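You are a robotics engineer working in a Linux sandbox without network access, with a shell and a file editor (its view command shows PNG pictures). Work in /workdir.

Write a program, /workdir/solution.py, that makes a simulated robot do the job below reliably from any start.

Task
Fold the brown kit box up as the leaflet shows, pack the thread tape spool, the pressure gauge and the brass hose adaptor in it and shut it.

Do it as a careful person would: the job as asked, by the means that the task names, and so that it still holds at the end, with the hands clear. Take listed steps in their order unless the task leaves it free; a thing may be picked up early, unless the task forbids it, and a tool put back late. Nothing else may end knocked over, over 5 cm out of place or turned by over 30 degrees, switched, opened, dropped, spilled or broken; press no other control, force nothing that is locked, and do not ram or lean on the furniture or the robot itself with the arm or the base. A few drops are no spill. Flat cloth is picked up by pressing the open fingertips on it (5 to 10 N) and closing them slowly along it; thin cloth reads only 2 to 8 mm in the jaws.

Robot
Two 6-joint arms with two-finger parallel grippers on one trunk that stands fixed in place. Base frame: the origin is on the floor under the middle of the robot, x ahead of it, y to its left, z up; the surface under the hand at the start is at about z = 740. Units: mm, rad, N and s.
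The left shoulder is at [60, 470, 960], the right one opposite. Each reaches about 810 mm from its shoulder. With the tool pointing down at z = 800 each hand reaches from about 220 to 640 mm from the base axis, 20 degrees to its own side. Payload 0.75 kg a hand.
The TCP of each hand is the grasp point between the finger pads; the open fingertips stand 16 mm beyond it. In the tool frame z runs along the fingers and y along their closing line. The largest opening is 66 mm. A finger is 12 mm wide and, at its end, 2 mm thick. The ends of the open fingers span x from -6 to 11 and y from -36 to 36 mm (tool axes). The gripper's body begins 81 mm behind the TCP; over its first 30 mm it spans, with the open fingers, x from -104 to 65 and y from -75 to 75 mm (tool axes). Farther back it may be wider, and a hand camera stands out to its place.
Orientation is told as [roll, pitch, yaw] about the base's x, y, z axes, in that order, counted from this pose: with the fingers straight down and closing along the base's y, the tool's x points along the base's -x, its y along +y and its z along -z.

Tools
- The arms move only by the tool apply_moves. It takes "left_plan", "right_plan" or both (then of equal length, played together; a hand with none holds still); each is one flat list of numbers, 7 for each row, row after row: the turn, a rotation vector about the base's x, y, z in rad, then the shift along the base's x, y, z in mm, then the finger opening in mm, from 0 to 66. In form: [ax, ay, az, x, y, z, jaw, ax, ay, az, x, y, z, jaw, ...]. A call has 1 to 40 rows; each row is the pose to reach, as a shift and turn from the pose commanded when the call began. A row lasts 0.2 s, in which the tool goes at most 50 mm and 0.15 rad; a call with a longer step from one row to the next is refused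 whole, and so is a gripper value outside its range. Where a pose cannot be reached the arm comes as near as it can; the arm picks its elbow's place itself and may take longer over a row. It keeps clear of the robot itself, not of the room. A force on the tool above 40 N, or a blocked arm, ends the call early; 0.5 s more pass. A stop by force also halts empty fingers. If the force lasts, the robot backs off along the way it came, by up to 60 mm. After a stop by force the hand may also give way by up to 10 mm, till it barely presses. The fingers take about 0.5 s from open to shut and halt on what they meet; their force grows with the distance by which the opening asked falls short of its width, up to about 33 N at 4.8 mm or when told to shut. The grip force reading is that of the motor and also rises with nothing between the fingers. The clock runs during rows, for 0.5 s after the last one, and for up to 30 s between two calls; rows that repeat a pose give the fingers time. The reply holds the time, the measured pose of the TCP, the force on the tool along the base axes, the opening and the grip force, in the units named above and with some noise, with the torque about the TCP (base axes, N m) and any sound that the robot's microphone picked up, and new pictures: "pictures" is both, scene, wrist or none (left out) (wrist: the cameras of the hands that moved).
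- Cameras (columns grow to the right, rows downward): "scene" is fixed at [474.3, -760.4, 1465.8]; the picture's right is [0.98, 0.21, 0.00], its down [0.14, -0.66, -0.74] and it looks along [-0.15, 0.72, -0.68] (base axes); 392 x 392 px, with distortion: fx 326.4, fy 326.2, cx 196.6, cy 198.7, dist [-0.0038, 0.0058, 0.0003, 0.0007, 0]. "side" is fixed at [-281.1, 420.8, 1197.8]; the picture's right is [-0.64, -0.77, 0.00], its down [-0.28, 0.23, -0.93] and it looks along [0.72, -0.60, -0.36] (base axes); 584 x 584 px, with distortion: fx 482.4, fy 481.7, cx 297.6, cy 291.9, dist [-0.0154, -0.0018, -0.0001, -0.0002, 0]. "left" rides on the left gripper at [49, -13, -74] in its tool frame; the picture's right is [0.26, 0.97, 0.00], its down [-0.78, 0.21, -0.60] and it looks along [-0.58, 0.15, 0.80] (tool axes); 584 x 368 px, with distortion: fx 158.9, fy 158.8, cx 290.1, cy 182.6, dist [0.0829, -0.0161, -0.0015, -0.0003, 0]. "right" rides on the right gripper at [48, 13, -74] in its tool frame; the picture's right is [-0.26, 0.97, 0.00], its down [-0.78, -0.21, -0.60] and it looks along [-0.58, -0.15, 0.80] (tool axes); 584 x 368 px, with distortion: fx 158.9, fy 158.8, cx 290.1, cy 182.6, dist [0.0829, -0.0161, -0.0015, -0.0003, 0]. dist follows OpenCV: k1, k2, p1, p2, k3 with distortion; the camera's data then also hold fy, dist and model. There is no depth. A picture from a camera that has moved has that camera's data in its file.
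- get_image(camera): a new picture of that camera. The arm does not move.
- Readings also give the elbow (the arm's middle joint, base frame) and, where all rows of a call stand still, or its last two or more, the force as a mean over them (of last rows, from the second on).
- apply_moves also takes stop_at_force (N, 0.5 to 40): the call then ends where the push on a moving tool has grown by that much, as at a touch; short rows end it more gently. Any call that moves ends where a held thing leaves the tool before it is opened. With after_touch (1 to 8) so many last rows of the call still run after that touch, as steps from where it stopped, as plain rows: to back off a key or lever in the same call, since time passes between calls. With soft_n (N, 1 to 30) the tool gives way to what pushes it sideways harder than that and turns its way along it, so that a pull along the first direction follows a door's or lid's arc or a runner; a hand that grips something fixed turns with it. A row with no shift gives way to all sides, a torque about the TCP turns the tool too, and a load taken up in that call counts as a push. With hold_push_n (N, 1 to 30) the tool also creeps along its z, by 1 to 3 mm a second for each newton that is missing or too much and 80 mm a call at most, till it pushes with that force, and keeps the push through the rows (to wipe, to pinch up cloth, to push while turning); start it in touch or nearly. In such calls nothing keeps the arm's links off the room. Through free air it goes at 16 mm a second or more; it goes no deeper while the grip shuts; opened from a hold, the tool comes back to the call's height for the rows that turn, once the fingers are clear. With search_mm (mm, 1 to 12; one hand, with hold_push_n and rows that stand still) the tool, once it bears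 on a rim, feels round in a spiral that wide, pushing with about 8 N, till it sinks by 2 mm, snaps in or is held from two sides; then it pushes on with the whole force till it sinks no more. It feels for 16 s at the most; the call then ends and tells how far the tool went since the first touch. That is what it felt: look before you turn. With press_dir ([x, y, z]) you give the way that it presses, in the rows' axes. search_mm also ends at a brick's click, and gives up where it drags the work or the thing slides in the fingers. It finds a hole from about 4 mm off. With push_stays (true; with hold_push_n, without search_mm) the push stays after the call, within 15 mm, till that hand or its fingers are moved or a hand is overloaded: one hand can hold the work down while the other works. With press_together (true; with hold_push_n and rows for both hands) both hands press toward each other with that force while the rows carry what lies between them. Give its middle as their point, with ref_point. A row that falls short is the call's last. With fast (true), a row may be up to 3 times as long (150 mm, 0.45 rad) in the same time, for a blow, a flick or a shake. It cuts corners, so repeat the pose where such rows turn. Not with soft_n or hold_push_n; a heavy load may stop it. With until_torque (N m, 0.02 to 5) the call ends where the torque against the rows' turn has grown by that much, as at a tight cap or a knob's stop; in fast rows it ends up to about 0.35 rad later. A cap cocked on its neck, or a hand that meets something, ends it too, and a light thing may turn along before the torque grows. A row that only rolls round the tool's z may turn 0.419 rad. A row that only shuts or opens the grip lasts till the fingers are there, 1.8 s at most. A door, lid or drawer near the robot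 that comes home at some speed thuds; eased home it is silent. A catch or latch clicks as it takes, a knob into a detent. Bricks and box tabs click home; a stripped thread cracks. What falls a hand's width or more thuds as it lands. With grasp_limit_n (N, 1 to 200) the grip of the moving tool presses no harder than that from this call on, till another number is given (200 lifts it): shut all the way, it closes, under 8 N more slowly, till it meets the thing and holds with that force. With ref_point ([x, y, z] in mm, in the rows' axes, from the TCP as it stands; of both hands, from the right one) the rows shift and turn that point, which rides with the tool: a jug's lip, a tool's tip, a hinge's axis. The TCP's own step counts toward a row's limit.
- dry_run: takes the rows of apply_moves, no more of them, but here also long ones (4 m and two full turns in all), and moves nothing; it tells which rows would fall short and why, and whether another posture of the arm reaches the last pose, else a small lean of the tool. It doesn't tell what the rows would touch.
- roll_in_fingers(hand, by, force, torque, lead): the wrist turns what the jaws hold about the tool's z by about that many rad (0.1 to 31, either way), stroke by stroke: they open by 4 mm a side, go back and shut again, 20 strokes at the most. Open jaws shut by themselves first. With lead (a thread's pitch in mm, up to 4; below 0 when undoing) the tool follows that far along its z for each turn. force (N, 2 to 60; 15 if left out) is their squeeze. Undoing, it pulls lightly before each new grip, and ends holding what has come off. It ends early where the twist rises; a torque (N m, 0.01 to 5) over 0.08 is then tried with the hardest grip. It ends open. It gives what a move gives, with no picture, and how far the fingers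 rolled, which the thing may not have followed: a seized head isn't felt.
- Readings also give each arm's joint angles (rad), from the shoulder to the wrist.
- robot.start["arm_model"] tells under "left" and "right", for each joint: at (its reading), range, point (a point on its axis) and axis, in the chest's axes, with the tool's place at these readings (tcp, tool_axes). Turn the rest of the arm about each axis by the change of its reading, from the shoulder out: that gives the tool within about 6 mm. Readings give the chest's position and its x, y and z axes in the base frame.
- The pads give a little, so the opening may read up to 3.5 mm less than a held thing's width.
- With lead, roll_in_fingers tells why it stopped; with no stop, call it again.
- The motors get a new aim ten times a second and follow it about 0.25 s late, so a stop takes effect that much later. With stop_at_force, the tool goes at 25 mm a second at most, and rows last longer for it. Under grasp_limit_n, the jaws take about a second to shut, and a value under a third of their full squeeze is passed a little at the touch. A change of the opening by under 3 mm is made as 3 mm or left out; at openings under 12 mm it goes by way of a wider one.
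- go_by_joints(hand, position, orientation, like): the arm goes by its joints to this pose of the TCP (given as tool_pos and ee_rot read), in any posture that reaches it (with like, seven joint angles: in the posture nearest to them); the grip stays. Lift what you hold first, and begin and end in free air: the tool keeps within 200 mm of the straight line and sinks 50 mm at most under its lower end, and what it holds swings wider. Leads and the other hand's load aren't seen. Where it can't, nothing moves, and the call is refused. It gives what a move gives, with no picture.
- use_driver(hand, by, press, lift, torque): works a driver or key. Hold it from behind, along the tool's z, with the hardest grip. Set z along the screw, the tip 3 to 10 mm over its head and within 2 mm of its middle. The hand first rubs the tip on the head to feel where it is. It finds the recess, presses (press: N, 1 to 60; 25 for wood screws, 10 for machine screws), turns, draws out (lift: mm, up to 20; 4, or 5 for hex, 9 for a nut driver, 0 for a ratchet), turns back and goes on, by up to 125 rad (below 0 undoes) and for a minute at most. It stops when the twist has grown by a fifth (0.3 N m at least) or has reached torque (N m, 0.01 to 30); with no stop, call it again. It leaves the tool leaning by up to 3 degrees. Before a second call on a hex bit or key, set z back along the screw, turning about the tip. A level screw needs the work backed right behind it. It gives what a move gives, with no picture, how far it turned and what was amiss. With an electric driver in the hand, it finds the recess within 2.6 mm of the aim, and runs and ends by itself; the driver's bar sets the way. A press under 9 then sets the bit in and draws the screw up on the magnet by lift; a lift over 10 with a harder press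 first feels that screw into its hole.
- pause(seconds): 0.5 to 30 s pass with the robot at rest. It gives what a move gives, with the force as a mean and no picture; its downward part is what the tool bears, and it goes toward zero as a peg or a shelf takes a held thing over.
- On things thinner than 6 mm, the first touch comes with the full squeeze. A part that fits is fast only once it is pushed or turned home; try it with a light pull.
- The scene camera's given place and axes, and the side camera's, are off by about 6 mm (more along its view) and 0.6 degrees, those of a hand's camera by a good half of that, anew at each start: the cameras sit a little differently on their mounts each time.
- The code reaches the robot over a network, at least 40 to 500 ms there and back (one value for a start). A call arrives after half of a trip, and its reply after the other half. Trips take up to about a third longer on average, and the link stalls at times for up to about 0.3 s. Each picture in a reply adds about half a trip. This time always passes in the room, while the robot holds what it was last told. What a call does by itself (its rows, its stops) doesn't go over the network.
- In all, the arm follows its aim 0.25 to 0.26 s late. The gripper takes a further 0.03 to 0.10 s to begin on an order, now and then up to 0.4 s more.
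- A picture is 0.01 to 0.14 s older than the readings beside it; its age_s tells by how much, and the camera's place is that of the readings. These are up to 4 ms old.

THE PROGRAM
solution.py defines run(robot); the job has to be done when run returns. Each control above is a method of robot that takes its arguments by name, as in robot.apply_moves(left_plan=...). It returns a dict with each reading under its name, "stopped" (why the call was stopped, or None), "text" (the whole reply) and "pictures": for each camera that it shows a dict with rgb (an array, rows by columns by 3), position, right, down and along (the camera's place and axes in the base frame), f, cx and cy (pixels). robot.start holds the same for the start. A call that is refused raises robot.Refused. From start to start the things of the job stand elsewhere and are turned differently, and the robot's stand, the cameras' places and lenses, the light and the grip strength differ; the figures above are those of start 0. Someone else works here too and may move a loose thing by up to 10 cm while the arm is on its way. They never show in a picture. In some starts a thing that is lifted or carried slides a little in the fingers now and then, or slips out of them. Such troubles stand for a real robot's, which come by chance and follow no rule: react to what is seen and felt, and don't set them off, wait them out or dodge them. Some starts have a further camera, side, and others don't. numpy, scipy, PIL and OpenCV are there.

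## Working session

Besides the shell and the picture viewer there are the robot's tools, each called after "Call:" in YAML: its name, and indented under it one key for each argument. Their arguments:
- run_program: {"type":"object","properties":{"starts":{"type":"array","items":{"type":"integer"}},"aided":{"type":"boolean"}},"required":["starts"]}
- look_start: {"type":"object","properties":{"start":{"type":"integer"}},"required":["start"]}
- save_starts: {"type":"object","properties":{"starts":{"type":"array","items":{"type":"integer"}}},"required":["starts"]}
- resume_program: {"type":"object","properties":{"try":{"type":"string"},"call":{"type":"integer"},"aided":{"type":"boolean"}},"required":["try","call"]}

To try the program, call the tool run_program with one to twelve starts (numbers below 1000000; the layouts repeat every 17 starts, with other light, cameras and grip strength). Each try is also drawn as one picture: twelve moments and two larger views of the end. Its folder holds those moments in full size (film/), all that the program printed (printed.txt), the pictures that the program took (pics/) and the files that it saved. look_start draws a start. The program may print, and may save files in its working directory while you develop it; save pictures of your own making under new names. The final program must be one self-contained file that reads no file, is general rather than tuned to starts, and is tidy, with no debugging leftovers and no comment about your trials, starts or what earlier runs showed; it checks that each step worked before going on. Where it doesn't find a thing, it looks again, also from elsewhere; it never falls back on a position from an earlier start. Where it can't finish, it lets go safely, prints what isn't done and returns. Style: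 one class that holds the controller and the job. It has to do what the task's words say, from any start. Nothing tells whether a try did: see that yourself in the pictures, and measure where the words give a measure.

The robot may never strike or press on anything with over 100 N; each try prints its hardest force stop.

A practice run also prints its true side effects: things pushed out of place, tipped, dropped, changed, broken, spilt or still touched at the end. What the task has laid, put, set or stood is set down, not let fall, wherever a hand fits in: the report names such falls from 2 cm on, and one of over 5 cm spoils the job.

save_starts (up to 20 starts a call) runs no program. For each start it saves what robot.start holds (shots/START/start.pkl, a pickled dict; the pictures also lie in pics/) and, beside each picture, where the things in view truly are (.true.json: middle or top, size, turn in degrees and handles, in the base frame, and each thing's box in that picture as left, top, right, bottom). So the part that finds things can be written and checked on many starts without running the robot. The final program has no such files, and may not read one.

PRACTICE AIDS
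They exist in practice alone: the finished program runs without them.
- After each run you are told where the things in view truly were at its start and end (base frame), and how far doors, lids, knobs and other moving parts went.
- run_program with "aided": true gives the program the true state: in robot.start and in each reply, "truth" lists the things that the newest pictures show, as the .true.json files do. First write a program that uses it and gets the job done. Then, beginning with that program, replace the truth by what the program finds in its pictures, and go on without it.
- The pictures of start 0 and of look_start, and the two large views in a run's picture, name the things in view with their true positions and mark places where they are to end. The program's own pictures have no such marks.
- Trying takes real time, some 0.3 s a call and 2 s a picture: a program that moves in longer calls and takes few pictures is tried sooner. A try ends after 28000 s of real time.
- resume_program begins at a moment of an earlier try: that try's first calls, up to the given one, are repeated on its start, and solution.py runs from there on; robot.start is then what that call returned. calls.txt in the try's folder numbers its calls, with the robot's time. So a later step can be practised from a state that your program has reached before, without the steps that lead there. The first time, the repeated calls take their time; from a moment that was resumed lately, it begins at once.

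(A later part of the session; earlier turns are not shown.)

```bash
cd /workdir && ls && wc -l part_*.py devc.py && cat part_head.py
```

```text
__pycache__
an.py
an2.py
an3.py
an4.py
box.py
build.sh
cal.pkl
core.py
dev.py
dev2.py
dev3.py
devc.py
fit0.py
fitfinger.py
geo.py
kin.py
mount.py
part_head.py
part_job.py
part_motion.py
part_plan.py
part_vision.py
pics
runs
shots
solution.py
start0
t1.py
t2.py
t3.py
tools.py
trial.py
v
  148 part_head.py
  367 part_job.py
  164 part_motion.py
   92 part_plan.py
  214 part_vision.py
   57 devc.py
 1042 total
"""Fold the kit box, pack the spool, the gauge and the adaptor in it and shut it.

Lengths are in mm, angles of the card in degrees, everything else in radians.
The box frame lies in the middle of the base: x along its long side, y toward the lid.
"""
import cv2
import numpy as np
from scipy.spatial.transform import Rotation

HANDS = ('left', 'right')
OTHER = {'left': 'right', 'right': 'left'}
X, Y, Z = np.eye(3)
TABLE = 740.0
PLATE = (180.0, 866.0)                       # the robot's own plate reaches to this x and z
HALF = 1.4                                   # half the thickness of the card

# The arms: links, limits, joint friction (as lag) and joint stiffness (N mm / rad).
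UPPER, FORE, HAND = np.array([59.5, 0, 300.0]), 300.0, 199.7
Q_LOW = np.array([-3.05, -1.81, 0.04, -3.05, 0.15, -3.05])
Q_HIGH = np.array([3.05, 1.22, 3.10, 3.05, 2.19, 3.05])
PLAY = np.array([3.9, 11.8, 8.0, 2.7, 2.6, 5.5]) / 1000
STIFF = np.array([75, 265, 200, 55, 200, 15]) * 1000.0
DOWN = np.diag([-1.0, 1.0, -1.0])            # the tool pointing straight down
TIP = np.array([4.3, 0, 15.7])               # from the TCP to the middle of the fingertips

# The gripper as balls (x, y, z, radius) about TIP; those of a finger move with the jaw.
FINGER_BALLS = np.array([[0, 1, -5, 6], [-1, 4, -16, 9], [-2, 8, -32, 14], [-3, 13, -52, 20], [-4, 17, -76, 25]])
BODY_BALLS = np.array([[-4, -56, -110, 26], [-4, -20, -110, 28], [-4, 20, -110, 28], [-4, 56, -110, 26],
                       [44, -10, -94, 21], [44, 10, -94, 21], [-85, 0, -135, 38], [-45, 0, -140, 32],
                       [-4, 0, -150, 36], [-4, 0, -185, 38], [-4, 0, -218, 46]])
# Corners of one finger about TIP, y from its pad: at its end and 30 mm up.
FINGER_END = np.array([[4.9, 0, 0.4], [4.9, 2, 0.4], [-4.9, 2, -0.4], [-4.9, 0, -0.4]])
FINGER_UP = np.array([[10.7, 0, -30], [10.7, 14.5, -30], [-15.6, 14.5, -30], [-15.6, 0, -30]])


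def mirrored(half):
    return half + [(-x, y) for x, y in half[::-1]]


# The blank: name -> parent, a point of the crease, the way the panel lies from it, outline.
PANELS = {
    'base': (None, (0, 0), (0, 1), mirrored([(81.5, -66.6), (81.5, 66.6)])),
    'front': ('base', (0, -66.6), (0, -1), mirrored([(81.5, -117.5), (81.5, -66.6)])),
    'top': ('front', (0, -117.5), (0, -1), mirrored([(79.5, -124.4), (79.5, -117.5)])),
    'inner': ('top', (0, -124.4), (0, -1), mirrored([(77, -171.9), (79.3, -124.4)])),
    'back': ('base', (0, 66.6), (0, 1), mirrored([(80.3, 66.6), (80.3, 117.7)])),
    'lid': ('back', (0, 117.7), (0, 1), mirrored([(77.5, 117.7), (77.5, 240.6)])),
    'flap': ('lid', (0, 240.6), (0, 1), mirrored([(72.3, 240.6), (60.5, 282.6)])),
}
for end, sign in (('+', 1), ('-', -1)):
    for name, parent, crease, way, corners in (
            ('side', 'base', (81.5, 0), (1, 0), [(81.5, -63.3), (132.9, -63.3), (132.9, 63.3), (81.5, 63.3)]),
            ('front ear', 'side' + end, (0, -63.3), (0, -1),
             [(83.1, -121.4), (121, -121.4), (130.9, -101.4), (130.9, -63.3), (83.1, -63.3)]),
            ('back ear', 'side' + end, (0, 63.3), (0, 1),
             [(83.1, 63.3), (130.9, 63.3), (130.9, 101.4), (121, 121.4), (83.1, 121.4)]),
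            ('wing', 'lid', (77.3, 0), (1, 0),
             [(77.3, 122.5), (94.7, 130.8), (109.8, 150.7), (120.1, 171.2), (120.1, 216.8), (77.3, 233.5)])):
        PANELS[name + end] = (parent, (sign * crease[0], crease[1]), (sign * way[0], way[1]),
                              [(sign * x, y) for x, y in corners][::sign])
NAMES = list(PANELS)
HINGES = NAMES[1:]

# What is estimated from the pictures: the errors of arms and cameras, and the box.
SLOT, SPREAD = {}, []
for key, spread in (
        *[(hand, [.02, .015, .02, .05, .04, .045] + [2] * 3 + [1.5] * 3 + [.005] * 3) for hand in HANDS],
        *[(hand + ' here', [1.1] * 3 + [.005] * 3) for hand in HANDS],
        *[(camera, [6] * 3 + [.011] * 3) for camera in ('scene', 'side')],
        ('box', [20, 20, .1]), ('folds', [.01] * len(HINGES))):
    SLOT[key] = slice(len(SPREAD), len(SPREAD) + len(spread))
    SPREAD += spread
SPREAD = np.array(SPREAD, float)


def turn(vector):
    return Rotation.from_rotvec(vector).as_matrix()


def turn_of(matrix):
    return Rotation.from_matrix(matrix).as_rotvec()


def about(axis, angle):
    """Rotation matrices about the y (1) or z (2) axis, for any array of angles."""
    angle = np.asarray(angle, float)
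    a, b = (axis + 1) % 3, (axis + 2) % 3
    out = np.zeros(angle.shape + (3, 3))
    out[..., axis, axis] = 1
    out[..., a, a] = out[..., b, b] = np.cos(angle)
    out[..., b, a] = np.sin(angle)
    out[..., a, b] = -np.sin(angle)
    return out


def unit(v):
    return v / (np.linalg.norm(v, axis=-1, keepdims=True) + 1e-12)


def apply(matrix, v):
    return (matrix @ np.asarray(v, float)[..., None])[..., 0]


def wrap(angle):
    return (angle + np.pi) % (2 * np.pi) - np.pi


def leaning(toward, tilt, roll=0):
    """The tool tilted so that it points down and toward an azimuth, rolled first (degrees)."""
    a = np.radians(toward)
    return turn(np.radians(tilt) * np.array([np.sin(a), -np.cos(a), 0])) @ about(2, np.radians(roll)) @ DOWN


def project(view, points):
    """Pixels of points in a view; points behind the lens land far outside the picture."""
    p = (points - view['eye']) @ view['axes']
    depth = np.maximum(p[..., 2], 1e-3)
    x, y = p[..., 0] / depth, p[..., 1] / depth
    k1, k2, p1, p2, _ = view['dist']
    r2 = np.minimum(x * x + y * y, 6)
    gain = 1 + k1 * r2 + k2 * r2 * r2
    u = (x * gain + 2 * p1 * x * y + p2 * (r2 + 2 * x * x)) * view['f'] + view['cx']
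    v = (y * gain + p1 * (r2 + 2 * y * y) + 2 * p2 * x * y) * view['fy'] + view['cy']
    return np.where(((p[..., 2] < 1) | (r2 > 5))[..., None], -1e3, np.stack([u, v], -1))


def sample(image, pixels):
    pixels = np.asarray(pixels, np.float32)
    return cv2.remap(image, pixels[..., 0], pixels[..., 1], cv2.INTER_LINEAR)


def peak(values, index):
    """The offset from an index to the top of the parabola through its neighbours, row by row."""
    rows = np.arange(len(index))
    a, b, c = (values[rows, index + k] for k in (-1, 0, 1))
    return np.clip((a - c) / np.minimum(2 * (a - 2 * b + c), -1e-6), -1, 1)


# The ways to hold the tool that the planner picks from, in the box frame: (toward, tilt, roll).
STANCES = np.array([(toward, tilt, roll) for tilt in (0, 10, 20, 30, 40, 50)
                    for toward in (range(0, 360, 30) if tilt else [0]) for roll in range(0, 360, 30)], float)
STANCE_AXES = np.array([leaning(*stance) for stance in STANCES])


class Trouble(Exception):
    """A step of the job could not be done."""
```

```bash
cd /workdir && cat part_motion.py
```

```text
class KitBoxJob:
    """The controller of both arms, what they see, and the job."""

    def __init__(self, robot):
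        self.robot = robot
        self.reading = dict(robot.start)
        self.fixed = [c for c in ('scene', 'side') if c in robot.start['pictures']]
        chest = np.array(robot.start['chest position'])
        self.shoulder = {h: chest + robot.start['arm_model'][h]['point'][1] for h in HANDS}
        self.state, self.doubt = np.zeros(len(SPREAD)), np.diag(SPREAD ** 2)
        self.mount, self.looked_from = {}, {}
        self.aim = {h: self.joints(h) for h in HANDS}
        self.command = {h: (DOWN, self.read_pose(h)[1]) for h in HANDS}
        self.jaw = {h: float(np.clip(self.reading[h + '_opening'], 0, 66)) for h in HANDS}
        self.load = {h: np.zeros(3) for h in HANDS}
        self.drift = {h: np.zeros(6) for h in HANDS}
        self.lag = {h: np.r_[0, 0, -9, np.zeros(3), 0, -.005, -.004, 0, 0, 0, -.015, 0, PLAY] for h in HANDS}
        self.lag_doubt = {h: np.diag(np.r_[[3.0] * 3, [.002] * 3, [.008] * 6, .015, .015, PLAY * .25] ** 2)
                          for h in HANDS}
        self.obstacles = np.zeros((0, 3))
        self.parts = {}
        self.holder = None

    # ---- the arms -------------------------------------------------------------------------

    def arm_pose(self, hand, q):
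        """Tool axes, TCP, elbow and wrist at joint angles q, as the robot reckons them."""
        waist = about(2, q[..., 0])
        elbow = self.shoulder[hand] + waist @ about(1, q[..., 1]) @ UPPER
        forearm = waist @ about(1, q[..., 1] + q[..., 2])
        wrist = elbow + forearm[..., 2] * FORE
        axes = forearm @ about(2, q[..., 3]) @ about(1, q[..., 4]) @ about(2, q[..., 5])
        return axes, wrist + axes[..., 2] * HAND, elbow, wrist

    def arm_joints(self, hand, axes, tcp):
        """The inverse of arm_pose, elbow up; a pose too far away puts the elbow past its limit."""
        w = tcp - axes[..., 2] * HAND - self.shoulder[hand]
        far, upper, bend = np.linalg.norm(w, axis=-1), np.linalg.norm(UPPER), np.arctan2(UPPER[0], UPPER[2])
        q0 = np.arctan2(w[..., 1], w[..., 0])
        inner = np.arccos(np.clip((far ** 2 - upper ** 2 - FORE ** 2) / (2 * upper * FORE), -1, 1))
        q1 = (np.arctan2(np.hypot(w[..., 0], w[..., 1]), w[..., 2]) - bend
              - np.arctan2(FORE * np.sin(inner), upper + FORE * np.cos(inner)))
        q2 = inner + bend - np.maximum(far - upper - FORE + 1, 0)
        m = np.swapaxes(about(2, q0) @ about(1, q1 + q2), -1, -2) @ axes
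        return np.stack([q0, q1, q2, np.arctan2(m[..., 1, 2], m[..., 0, 2]), np.arccos(np.clip(m[..., 2, 2], -1, 1)),
                         np.arctan2(m[..., 2, 1], -m[..., 2, 0])], -1)

    def jacobian(self, hand, q):
        axes, tcp, elbow, wrist = self.arm_pose(hand, q)
        waist = about(2, q[0])
        forearm = waist @ about(1, q[1] + q[2])
        spin = np.array([Z, waist[:, 1], waist[:, 1], forearm[:, 2], (forearm @ about(2, q[3]))[:, 1], axes[:, 2]])
        points = np.array([self.shoulder[hand]] * 2 + [elbow] + [wrist] * 3)
        return np.vstack([np.cross(spin, tcp - points).T, spin.T])

    def read_pose(self, hand):
        axes = Rotation.from_euler('xyz', self.reading[hand + '_ee_rot']).as_matrix() @ DOWN
        return axes, np.array(self.reading[hand + '_tool_pos'], float)

    def joints(self, hand):
        return self.arm_joints(hand, *self.read_pose(hand))

    def pose(self, hand, q=None, state=None):
        """Where the hand truly is (tool axes, fingertips) when its joints read q."""
        state = self.state if state is None else state
        error, here = state[SLOT[hand]], state[SLOT[hand + ' here']]
        axes, tcp = self.arm_pose(hand, (self.joints(hand) if q is None else q) + error[:6])[:2]
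        return axes @ turn(error[12:] + here[3:]), tcp + axes @ (TIP + error[9:12]) + error[6:9] + here[:3]

    def joints_for(self, hand, axes, tip):
        """The inverse of pose."""
        error, here = self.state[SLOT[hand]], self.state[SLOT[hand + ' here']]
        axes = axes @ turn(error[12:] + here[3:]).T
        return self.arm_joints(hand, axes, tip - axes @ (TIP + error[9:12]) - error[6:9] - here[:3]) - error[:6]

    def lag_terms(self, hand, q, drift):
        """How the command has to lead the tool, per coefficient: offset, sag and friction."""
        J = self.jacobian(hand, q)
        _, _, elbow, wrist = self.arm_pose(hand, q)
        lever = [np.hypot(*(wrist - self.shoulder[hand])[:2]) / 500, np.hypot(*(wrist - elbow)[:2]) / 300]
        return np.hstack([np.eye(6), J, J[:, 1:3] * lever, J * drift]), J

    def rows_along(self, hand, stops, step=25.0):
        """Rows (joints, jaw, force) on straight lines through stops: (axes, tip, jaw, force), None to keep."""
        now = (*self.pose(hand, self.aim[hand]), self.jaw[hand], self.load[hand])
        rows = []
        for stop in stops:
            to = tuple(a if b is None else b for a, b in zip(now, (*stop, None, None, None, None)))
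            swing = turn_of(to[0] @ now[0].T)
            count = max(1, np.linalg.norm(to[1] - now[1]) / step, np.linalg.norm(swing) / min(.11, step / 90),
                        np.linalg.norm(to[3] - now[3]) / 3)
            for t in np.linspace(0, 1, int(np.ceil(count)) + 1)[1:]:
                tip, jaw, force = (a + (b - a) * t for a, b in zip(now[1:], to[1:]))
                rows.append((self.joints_for(hand, turn(swing * t) @ now[0], tip), jaw, force))
            now = to
        return rows

    def play(self, rows, rest=1, free=True, pictures=None):
        """Run rows for one hand or both; free says that they end touching nothing."""
        count = max(len(r) for r in rows.values()) + rest
        plans = {}
        for hand, own in rows.items():
            last, drift, (axes, tcp), plans[hand] = self.aim[hand], self.drift[hand], self.command[hand], []
            for q, jaw, force in own + own[-1:] * (count - len(own)):
                if (q < Q_LOW).any() or (q > Q_HIGH).any():
                    raise Trouble(f'the {hand} arm cannot reach a pose')
                drift, last = np.clip(drift + (q - last) / .002, -1, 1), q
                terms, J = self.lag_terms(hand, q, drift)
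                lead = terms @ self.lag[hand] + J @ (J[:3].T @ force / STIFF)
                want = self.arm_pose(hand, q)
                swing, shift = turn_of(turn(lead[3:]) @ want[0] @ axes.T), want[1] + lead[:3] - tcp
                axes = turn(swing * min(1, .148 / (np.linalg.norm(swing) + 1e-9))) @ axes
                tcp = tcp + shift * min(1, 49 / (np.linalg.norm(shift) + 1e-9))
                plans[hand].append((axes, tcp, jaw, q, drift, force))
        for first in range(0, count, 40):
            call = {'pictures': pictures} if pictures and first + 40 >= count else {}
            for hand, plan in plans.items():
                axes0, tcp0 = self.command[hand]
                call[hand + '_plan'] = [float(v) for axes, tcp, jaw, *_ in plan[first:first + 40]
                                        for v in (*turn_of(axes @ axes0.T), *(tcp - tcp0), np.clip(jaw, 0, 66))]
            reply = self.robot.apply_moves(**call)
            self.reading.update(reply)
            for hand, plan in plans.items():
                axes, tcp, self.jaw[hand], self.aim[hand], self.drift[hand], self.load[hand] = plan[:first + 40][-1]
                self.command[hand] = (axes, tcp)
            if reply['stopped'] or 'out of reach' in reply['text']:
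                for hand in plans:
                    self.lose_track(hand)
                return False
        for hand in plans:
            if free and hand != self.holder:
                self.learn_lag(hand)
        return True

    def lose_track(self, hand):
        """After a call that ended early the command is known only roughly."""
        self.aim[hand], self.command[hand] = self.joints(hand), self.read_pose(hand)
        self.drift[hand], self.load[hand] = np.zeros(6), np.zeros(3)
        self.lag[hand][:6] = 0
        self.lag_doubt[hand][:6, :6] += np.diag([8.0] * 3 + [.02] * 3) ** 2

    def learn_lag(self, hand):
        terms, J = self.lag_terms(hand, self.aim[hand], self.drift[hand])
        miss = J @ (self.aim[hand] - self.joints(hand))
        doubt = self.lag_doubt[hand]
        doubt[:6, :6] += np.diag([.4] * 3 + [.0005] * 3) ** 2
        expected = terms @ doubt @ terms.T + np.diag([.9] * 3 + [.004] * 3) ** 2
        surprise = miss @ np.linalg.solve(expected, miss)
        gain = doubt @ terms.T @ np.linalg.inv(expected * max(1, surprise / 25))
        self.lag[hand] += gain @ miss
        doubt -= gain @ terms @ doubt

    def move(self, hand, stops, step=25.0, **how):
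        """Move one hand; a hand that holds the box down leans against the push."""
        rows = {hand: self.rows_along(hand, stops, step)}
        other = OTHER[hand]
        if other == self.holder and not how.get('free', True):
            rows[other] = [(self.aim[other], self.jaw[other], np.r_[-.6 * force[:2], self.load[other][2]])
                           for _, _, force in rows[hand]]
        return self.play(rows, **how)

    def set_jaw(self, hand, jaw, **how):
        return self.play({hand: [(self.aim[hand], jaw, self.load[hand])]}, free=False, **how)
```

```bash
cd /workdir && cat part_vision.py part_plan.py
```

```text
    # ---- the box as a model ---------------------------------------------------------------

    def box(self, state=None):
        """Axes and origin of the box frame."""
        x, y, yaw = (self.state if state is None else state)[SLOT['box']]
        return about(2, yaw), np.array([x, y, TABLE + HALF])

    def folds(self, state=None):
        return dict(zip(HINGES, (self.state if state is None else state)[SLOT['folds']]))

    def expect(self, name, angle, spread):
        """Set what a crease is believed to stand at."""
        i = SLOT['folds'].start + HINGES.index(name)
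        self.state[i] = angle
        self.doubt[i, :] = self.doubt[:, i] = 0
        self.doubt[i, i] = spread ** 2

    def loosen(self, shift, swing):
        """The box has been touched and may have slid."""
        self.doubt[SLOT['box'], SLOT['box']] += np.diag([shift, shift, swing]) ** 2

    def frames(self, folds=None, state=None):
        """For each panel: how its flat coordinates map to the room, and its crease (point, axis)."""
        folds = {**self.folds(state), **(folds or {})}
        out = {'base': (*self.box(state), np.zeros(3), np.zeros(3))}
        for name in HINGES:
            parent, point, way, _ = PANELS[name]
            axes, origin = out[parent][:2]
            point, axis = np.array([*point, 0.0]), np.array([way[1], -way[0], 0.0])
            fold = turn(axis * np.radians(folds[name]))
            out[name] = (axes @ fold, origin + axes @ (point - fold @ point), origin + axes @ point, axes @ axis)
        return out

    @staticmethod
    def rim(frames, pitch=3.5):
        """Points along the panels' outlines, with outward and face normals and the panel's number."""
        points, outward, faces, owner = [], [], [], []
        for i, name in enumerate(NAMES):
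            axes, origin = frames[name][:2]
            corners = np.array([(*c, 0) for c in PANELS[name][3]], float)
            for a, b in zip(corners, np.roll(corners, -1, 0)):
                length = np.linalg.norm(b - a)
                count = max(1, int((length - 3) / pitch))
                along = 2 + (length - 4) * (np.arange(count) + .5) / count
                points.append((a + along[:, None] * (b - a) / length) @ axes.T + origin)
                outward.append(np.tile(axes @ np.cross(b - a, Z) / length, (count, 1)))
                faces.append(np.tile(axes[:, 2], (count, 1)))
                owner.append(np.full(count, i))
        return tuple(np.concatenate(v) for v in (points, outward, faces, owner))

    @staticmethod
    def hits(frames, eye, points):
        """Per panel, at what share of the way from the eye to each point the ray meets it."""
        out = np.full((len(NAMES), len(points)), np.inf)
        for i, name in enumerate(NAMES):
            axes, origin = frames[name][:2]
            start, ray = (eye - origin) @ axes, (points - eye) @ axes
            share = -start[2] / np.where(abs(ray[:, 2]) < 1e-9, 1e-9, ray[:, 2])
            spot = start[:2] + ray[:, :2] * share[:, None]
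            corners = np.array(PANELS[name][3], float)
            normals = (np.roll(corners, -1, 0) - corners)[:, ::-1] * [1, -1]
            inside = (spot @ normals.T < (corners * normals).sum(1)).all(1) & (share > 0)
            out[i, inside] = share[inside]
        return out

    # ---- seeing ---------------------------------------------------------------------------

    def shot(self, camera, reply=None):
        """A picture, with the joints that it was taken at."""
        reply = reply or self.robot.get_image(camera=camera)
        picture = dict(reply['pictures'][camera], camera=camera)
        picture['image'] = picture['rgb'].astype(np.float32)
        u, _, v = np.linalg.svd(np.array([picture['right'], picture['down'], picture['along']]).T)
        picture['axes'], picture['eye'] = u @ v, np.array(picture['position'], float)
        picture['q'] = {h: self.joints(h) for h in HANDS}
        picture['jaws'] = {h: self.reading[h + '_opening'] for h in HANDS}
        return picture

    def view(self, shot, state=None):
        """The shot with its camera's place as now estimated."""
        state, camera = self.state if state is None else state, shot['camera']
        if camera in HANDS:
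            axes, tip = self.pose(camera, shot['q'][camera], state)
            return dict(shot, axes=axes @ self.mount[camera][0], eye=tip + axes @ self.mount[camera][1])
        error = state[SLOT[camera]]
        return dict(shot, axes=turn(error[3:]) @ shot['axes'], eye=shot['eye'] + error[:3])

    def calibrate_mounts(self):
        """Find where each hand camera sits from the outline of its own fingers."""
        shots = {h: [self.shot(h, self.robot.start)] for h in HANDS}
        for jaw in (40, 15):
            self.play({h: [(self.aim[h], jaw, self.load[h])] for h in HANDS}, rest=3, free=False, pictures='wrist')
            for hand in HANDS:
                shots[hand].append(self.shot(hand, self.reading))
        for hand in HANDS:
            axes, tcp = self.read_pose(hand)
            told = axes.T @ shots[hand][-1]['axes'], (shots[hand][-1]['eye'] - tcp) @ axes - TIP
            self.mount[hand] = self.fit_mount(shots[hand], *told)

    def fit_mount(self, shots, axes, eye):
        def placed(shot, x):
            return dict(shot, axes=turn(x[:3]) @ axes, eye=eye + x[3:])

        def misses(x):
            return np.concatenate([((project(placed(s, x), p) - m) * n).sum(1) for s, p, m, n in found])

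        x, steps = np.zeros(6), np.diag([1e-4] * 3 + [1e-2] * 3)
        prior = np.diag([.004] * 3 + [3.5] * 3) ** 2
        for reach in (22, 14, 8, 4, 2):
            found = [(s, *self.finger_edges(placed(s, x), reach)) for s in shots]
            for _ in range(4):
                miss = misses(x)
                J = np.array([(misses(x + step) - miss) / step.sum() for step in steps]).T
                sigma = max(.4, reach / 5)
                weight = 1 / (sigma ** 2 + miss ** 2) / 3
                x = x - np.linalg.solve(J.T @ (J * weight[:, None]) + np.linalg.inv(prior),
                                        J.T @ (weight * miss) + np.linalg.solve(prior, x))
        return turn(x[:3]) @ axes, eye + x[3:]

    @staticmethod
    def finger_edges(view, reach):
        a, b, a_up, b_up = np.array([[9.2, .5, 16.2], [-.6, .1, 15.2], [15, 14.5, -14], [-11.3, 3, -14]]) - TIP
        lines = [(p, q, t) for p, q, ts in ((a, b, np.linspace(.2, .8, 6)), (a, a_up, np.linspace(.08, 1, 14)),
                                            (b, b_up, np.linspace(.08, 1, 14))) for t in ts]
        pad, flip = Y * view['jaws'][view['camera']] / 2, np.array([1, -1, 1])
        points, along, middle = (np.r_[v, v * flip] for v in (
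            np.array([p + (q - p) * t + pad for p, q, t in lines]), np.array([unit(q - p) for p, q, _ in lines]),
            np.tile((a + b + a_up + b_up) / 4 + pad, (len(lines), 1))))
        pixels = project(view, points)
        normal = unit((project(view, points + along) - pixels)[:, ::-1] * [-1, 1])
        normal *= np.sign(((pixels - project(view, middle)) * normal).sum(1))[:, None]
        offsets = np.arange(-reach - 1.5, reach + 1.51, .5)
        grey = sample(view['image'].mean(2), pixels[:, None] + normal[:, None] * offsets[:, None])
        slope = (grey[:, 4:] - grey[:, :-4])[:, 1:-1]
        score = slope * (grey[:, :-6] < 65)
        best = np.clip(score.argmax(1), 1, score.shape[1] - 2)
        good = score[np.arange(len(best)), best] > 20
        found = pixels + normal * (offsets[3:-3][best] + peak(slope, best) / 2)[:, None]
        return points[good], found[good], normal[good]

    def card_edges(self, view, frames, reach):
        """Model points on the box's silhouette and where the picture shows card meeting table near them."""
        points, outward, faces, owner = self.rim(frames)
        sight = view['eye'] - points
        points = points + faces * (np.sign((sight * faces).sum(1)) * HALF * ((sight * outward).sum(1) < 0))[:, None]
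        along = np.cross(outward, faces)
        across = unit(np.cross(along, sight))
        across *= np.sign((across * outward).sum(1))[:, None]
        keep = np.all([np.isinf(self.hits(frames, view['eye'], points + across * d)).all(0) for d in (2.5, 5)], 0)
        points, along, across, owner = points[keep], along[keep], across[keep], owner[keep]
        pixels = project(view, points)
        normal = unit((project(view, points + along) - pixels)[:, ::-1] * [-1, 1])
        normal *= np.sign(((project(view, points + across) - pixels) * normal).sum(1))[:, None]
        offsets = np.arange(-reach - 3, reach + 3.01, .5)
        strip = sample(view['image'], pixels[:, None] + normal[:, None] * offsets[:, None])
        inner, outer, slope = strip[:, :-12], strip[:, 12:], strip[:, 4:-8, 0] - strip[:, 8:-4, 0]
        score = slope * ((outer[..., 1] > outer[..., 0] * 1.15) & (outer[..., 1] > 35) & (inner[..., 0] > 70)
                         & (inner[..., 0] > inner[..., 1]) & (inner[..., 0] > inner[..., 2] * 1.2))
        best = np.clip(score.argmax(1), 1, score.shape[1] - 2)
        good = score[np.arange(len(best)), best] > 15
        found = pixels + normal * (offsets[6:-6][best] + peak(slope, best) / 2)[:, None]
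        return points[good], found[good], normal[good], owner[good]

    def edge_equations(self, shot, state, frames, reach):
        """The misses of the model's edges in a shot (pixels) and how they change with the state."""
        view = self.view(shot, state)
        points, found, normal, owner = self.card_edges(view, frames, reach)
        pixels = project(view, points)
        pull = np.stack([((project(view, points + e * .01) - pixels) * normal).sum(1) * 100 for e in (X, Y, Z)], 1)
        J = np.zeros((len(points), len(state)))
        for key in (shot['camera'], shot['camera'] + ' here'):
            for i in range(len(state))[SLOT.get(key, slice(0))]:
                nudged = self.view(shot, state + np.eye(len(state))[i] * 1e-4)
                swing, shift = turn_of(nudged['axes'] @ view['axes'].T), nudged['eye'] - view['eye']
                J[:, i] = -(pull * (shift + np.cross(swing, points - view['eye']))).sum(1) * 1e4
        J[:, SLOT['box']] = np.c_[pull[:, :2], np.cross(points - frames['base'][1], pull)[:, 2]]
        for i, name in enumerate(NAMES):
            own = owner == i
            while name != 'base':
                point, axis = frames[name][2:]
                J[own, SLOT['folds'].start + HINGES.index(name)] = np.radians(
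                    np.cross(points[own] - point, pull[own]) @ axis)
                name = PANELS[name][0]
        return ((pixels - found) * normal).sum(1), J

    def fit(self, shots, reaches=(14, 8, 4, 2.5, 2)):
        """Update the whole estimate from shots of one moment; gives the number of edge points that agree."""
        for shot in shots:
            hand = shot['camera']
            if hand in HANDS:
                q, here = shot['q'][hand], SLOT[hand + ' here']
                keep = np.exp(-np.linalg.norm((q - self.looked_from.get(hand, q)) * [2, 2, 2, 1, 1, 1]) / 1.2)
                self.state[here] *= keep
                self.doubt[here, :] *= keep
                self.doubt[:, here] *= keep
                self.doubt[here, here] += np.diag(SPREAD[here] ** 2 * (1.02 - keep ** 2))
                self.looked_from[hand] = q
        prior, state = np.linalg.inv(self.doubt), self.state.copy()
        for reach in reaches:
            frames = self.frames(state=state)
            miss, J = (np.concatenate(v) for v in zip(*[
                self.edge_equations(s, state, frames, reach if s['camera'] in HANDS else max(2, reach / 2.5))
                for s in shots]))
            change = np.zeros(len(state))
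            for _ in range(5):
                weight = 1 / (max(.4, reach / 5) ** 2 + (miss + J @ change) ** 2) / 6
                total = J.T @ (J * weight[:, None]) + prior
                change = -np.linalg.solve(total, J.T @ (weight * miss) + prior @ (state - self.state))
            state += change
        agree = int((abs(miss + J @ change) < 1).sum())
        if agree >= 30:
            self.state, self.doubt = state, np.linalg.inv(total)
        return agree

    # ---- keeping clear --------------------------------------------------------------------

    def balls(self, hand, axes, tip, jaw):
        """The hand and forearm as balls (the fingers first), and the joints, for any array of poses."""
        finger = FINGER_BALLS + np.array([0, jaw / 2, 0, 0])
        own = np.r_[finger, finger * [1, -1, 1, 1], BODY_BALLS]
        q = self.joints_for(hand, axes, tip)
        elbow, wrist = (p[..., None, :] for p in self.arm_pose(hand, q)[2:])
        centres = np.concatenate([tip[..., None, :] + own[:, :3] @ np.swapaxes(axes, -1, -2),
                                  wrist + (elbow - wrist) * np.array([[.2], [.4], [.65]])], -2)
        return centres, np.r_[own[:, 3], 42, 42, 36], q

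    def body(self, hand):
        """The balls of a hand where it now is, as rows of x, y, z, radius."""
        centres, radii, _ = self.balls(hand, *self.pose(hand), self.jaw[hand])
        return np.c_[centres, radii]

    def scenery(self, folds=None):
        """Balls on what stands up from the table: the box's panels, the parts and all else."""
        points = self.rim(self.frames(folds), 14)[0]
        points = points[points[:, 2] > TABLE + 8]
        return np.r_[np.c_[points, np.full(len(points), 2)], np.c_[self.obstacles, np.full(len(self.obstacles), 10)]]

    @staticmethod
    def gap(centres, radii, others):
        if not len(others):
            return np.full(centres.shape[:-2], 1e3)
        centres = (centres - others[0, :3]).astype(np.float32)
        spots = (others[:, :3] - others[0, :3]).astype(np.float32)
        square = (centres ** 2).sum(-1)[..., None] + (spots ** 2).sum(1) - 2 * centres @ spots.T
        return ((np.sqrt(np.maximum(square, 0)) - others[:, 3].astype(np.float32)).min(-1) - radii).min(-1)

    def room(self, centres, radii, arms, scenery, touching=False):
        """The least gap to the table, the robot's plate, another arm and the scenery, which the fingers may be touching."""
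        palm = 2 * len(FINGER_BALLS)
        first = palm if touching else 0
        plate = np.hypot(np.maximum(centres[..., 0] - PLATE[0], 0), np.maximum(centres[..., 2] - PLATE[1], 0)) - radii
        return np.min([(centres[..., palm:, 2] - radii[palm:]).min(-1) - TABLE, plate.min(-1),
                       self.gap(centres, radii, arms) - 6,
                       self.gap(centres[..., first:, :], radii[first:], scenery) + 6 * touching], 0)

    def strain(self, hand, axes, tips, jaw, arms, scenery, touching):
        """What it costs to follow tips (n, k, 3) with the tool held as in axes (n, k or 1, 3, 3); inf if it can't."""
        axes = np.broadcast_to(axes, tips.shape + (3,))
        q = self.joints_for(hand, axes, tips)
        margin = np.minimum(q - Q_LOW - [0, 0, .48, 0, 0, 0], Q_HIGH - q).min(1) / [1, .35, .8, 1, .9, 1.3]
        able = (margin.min(1) > .13) & (abs(np.diff(q, axis=1, prepend=q[:, :1])).max((1, 2)) < 1.5)
        cost = np.full(len(tips), np.inf)
        for chunk in np.array_split(np.flatnonzero(able), able.sum() // 40 + 1):
            room = self.room(*self.balls(hand, axes[chunk], tips[chunk], jaw)[:2], arms, scenery, touching).min(1)
            cost[chunk] = np.where(room < 3, np.inf, (np.maximum(25 - room, 0) / 15) ** 2
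                                   + (np.maximum(.5 - margin[chunk], 0) ** 2).sum(1) * 20)
        return cost + .15 * abs(q[:, 0] - self.aim[hand]).max(1)

    def travel(self, hand, axes, tip, jaw=None, **how):
        """Go through free air, over and around what is in the way."""
        jaw = self.jaw[hand] if jaw is None else jaw
        arms, scenery = self.body(OTHER[hand]), self.scenery()
        start = self.pose(hand, self.aim[hand])
        routes = [[]]
        for height in (70, 130, 190):
            raised = [(a, np.r_[p[:2], max(p[2], TABLE + height)]) for a, p in (start, (axes, tip))]
            routes += [raised, [raised[0], self.parking(hand), raised[1]]]
        best = None
        for route in routes:
            stops = [self.aim[hand]] + [self.joints_for(hand, *p) for p in route + [(axes, tip)]]
            path = []
            for a, b in zip(stops, stops[1:]):
                tools, tcps = self.arm_pose(hand, np.linspace(a, b, 9))[:2]
                swings = np.linalg.norm(turn_of(tools[1:] @ np.swapaxes(tools[:-1], 1, 2)), axis=1)
                count = 8 * max(np.linalg.norm(np.diff(tcps, axis=0), axis=1).max() / 36, swings.max() / .125)
                path += list(np.linspace(a, b, int(np.ceil(count)) + 1)[1:])
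            path = np.array(path or stops[-1:])
            if (path < Q_LOW).any() or (path > Q_HIGH).any():
                continue
            poses = [np.array(v) for v in zip(*[self.pose(hand, q) for q in [stops[0], *path]])]
            room = np.minimum(self.room(*self.balls(hand, *poses, max(jaw, self.jaw[hand]))[:2], arms, scenery),
                              poses[1][:, 2] - TABLE - 10)
            short = min(20, room[0] - 2, room[-1] - 2) - room.min()
            if best is None or short < best[0]:
                best = short, path
            if short <= 0:
                break
        if best is None or best[0] > 14:
            raise Trouble(f'no free way for the {hand} hand')
        if not self.play({hand: [(q, jaw, np.zeros(3)) for q in best[1]]}, **how):
            raise Trouble(f'the {hand} hand was stopped on its way')

    def parking(self, hand):
        side = 1 if hand == 'left' else -1
        return leaning(-45 * side, 10, -45 * side), np.array([330.0, 300 * side, TABLE + 200])
```

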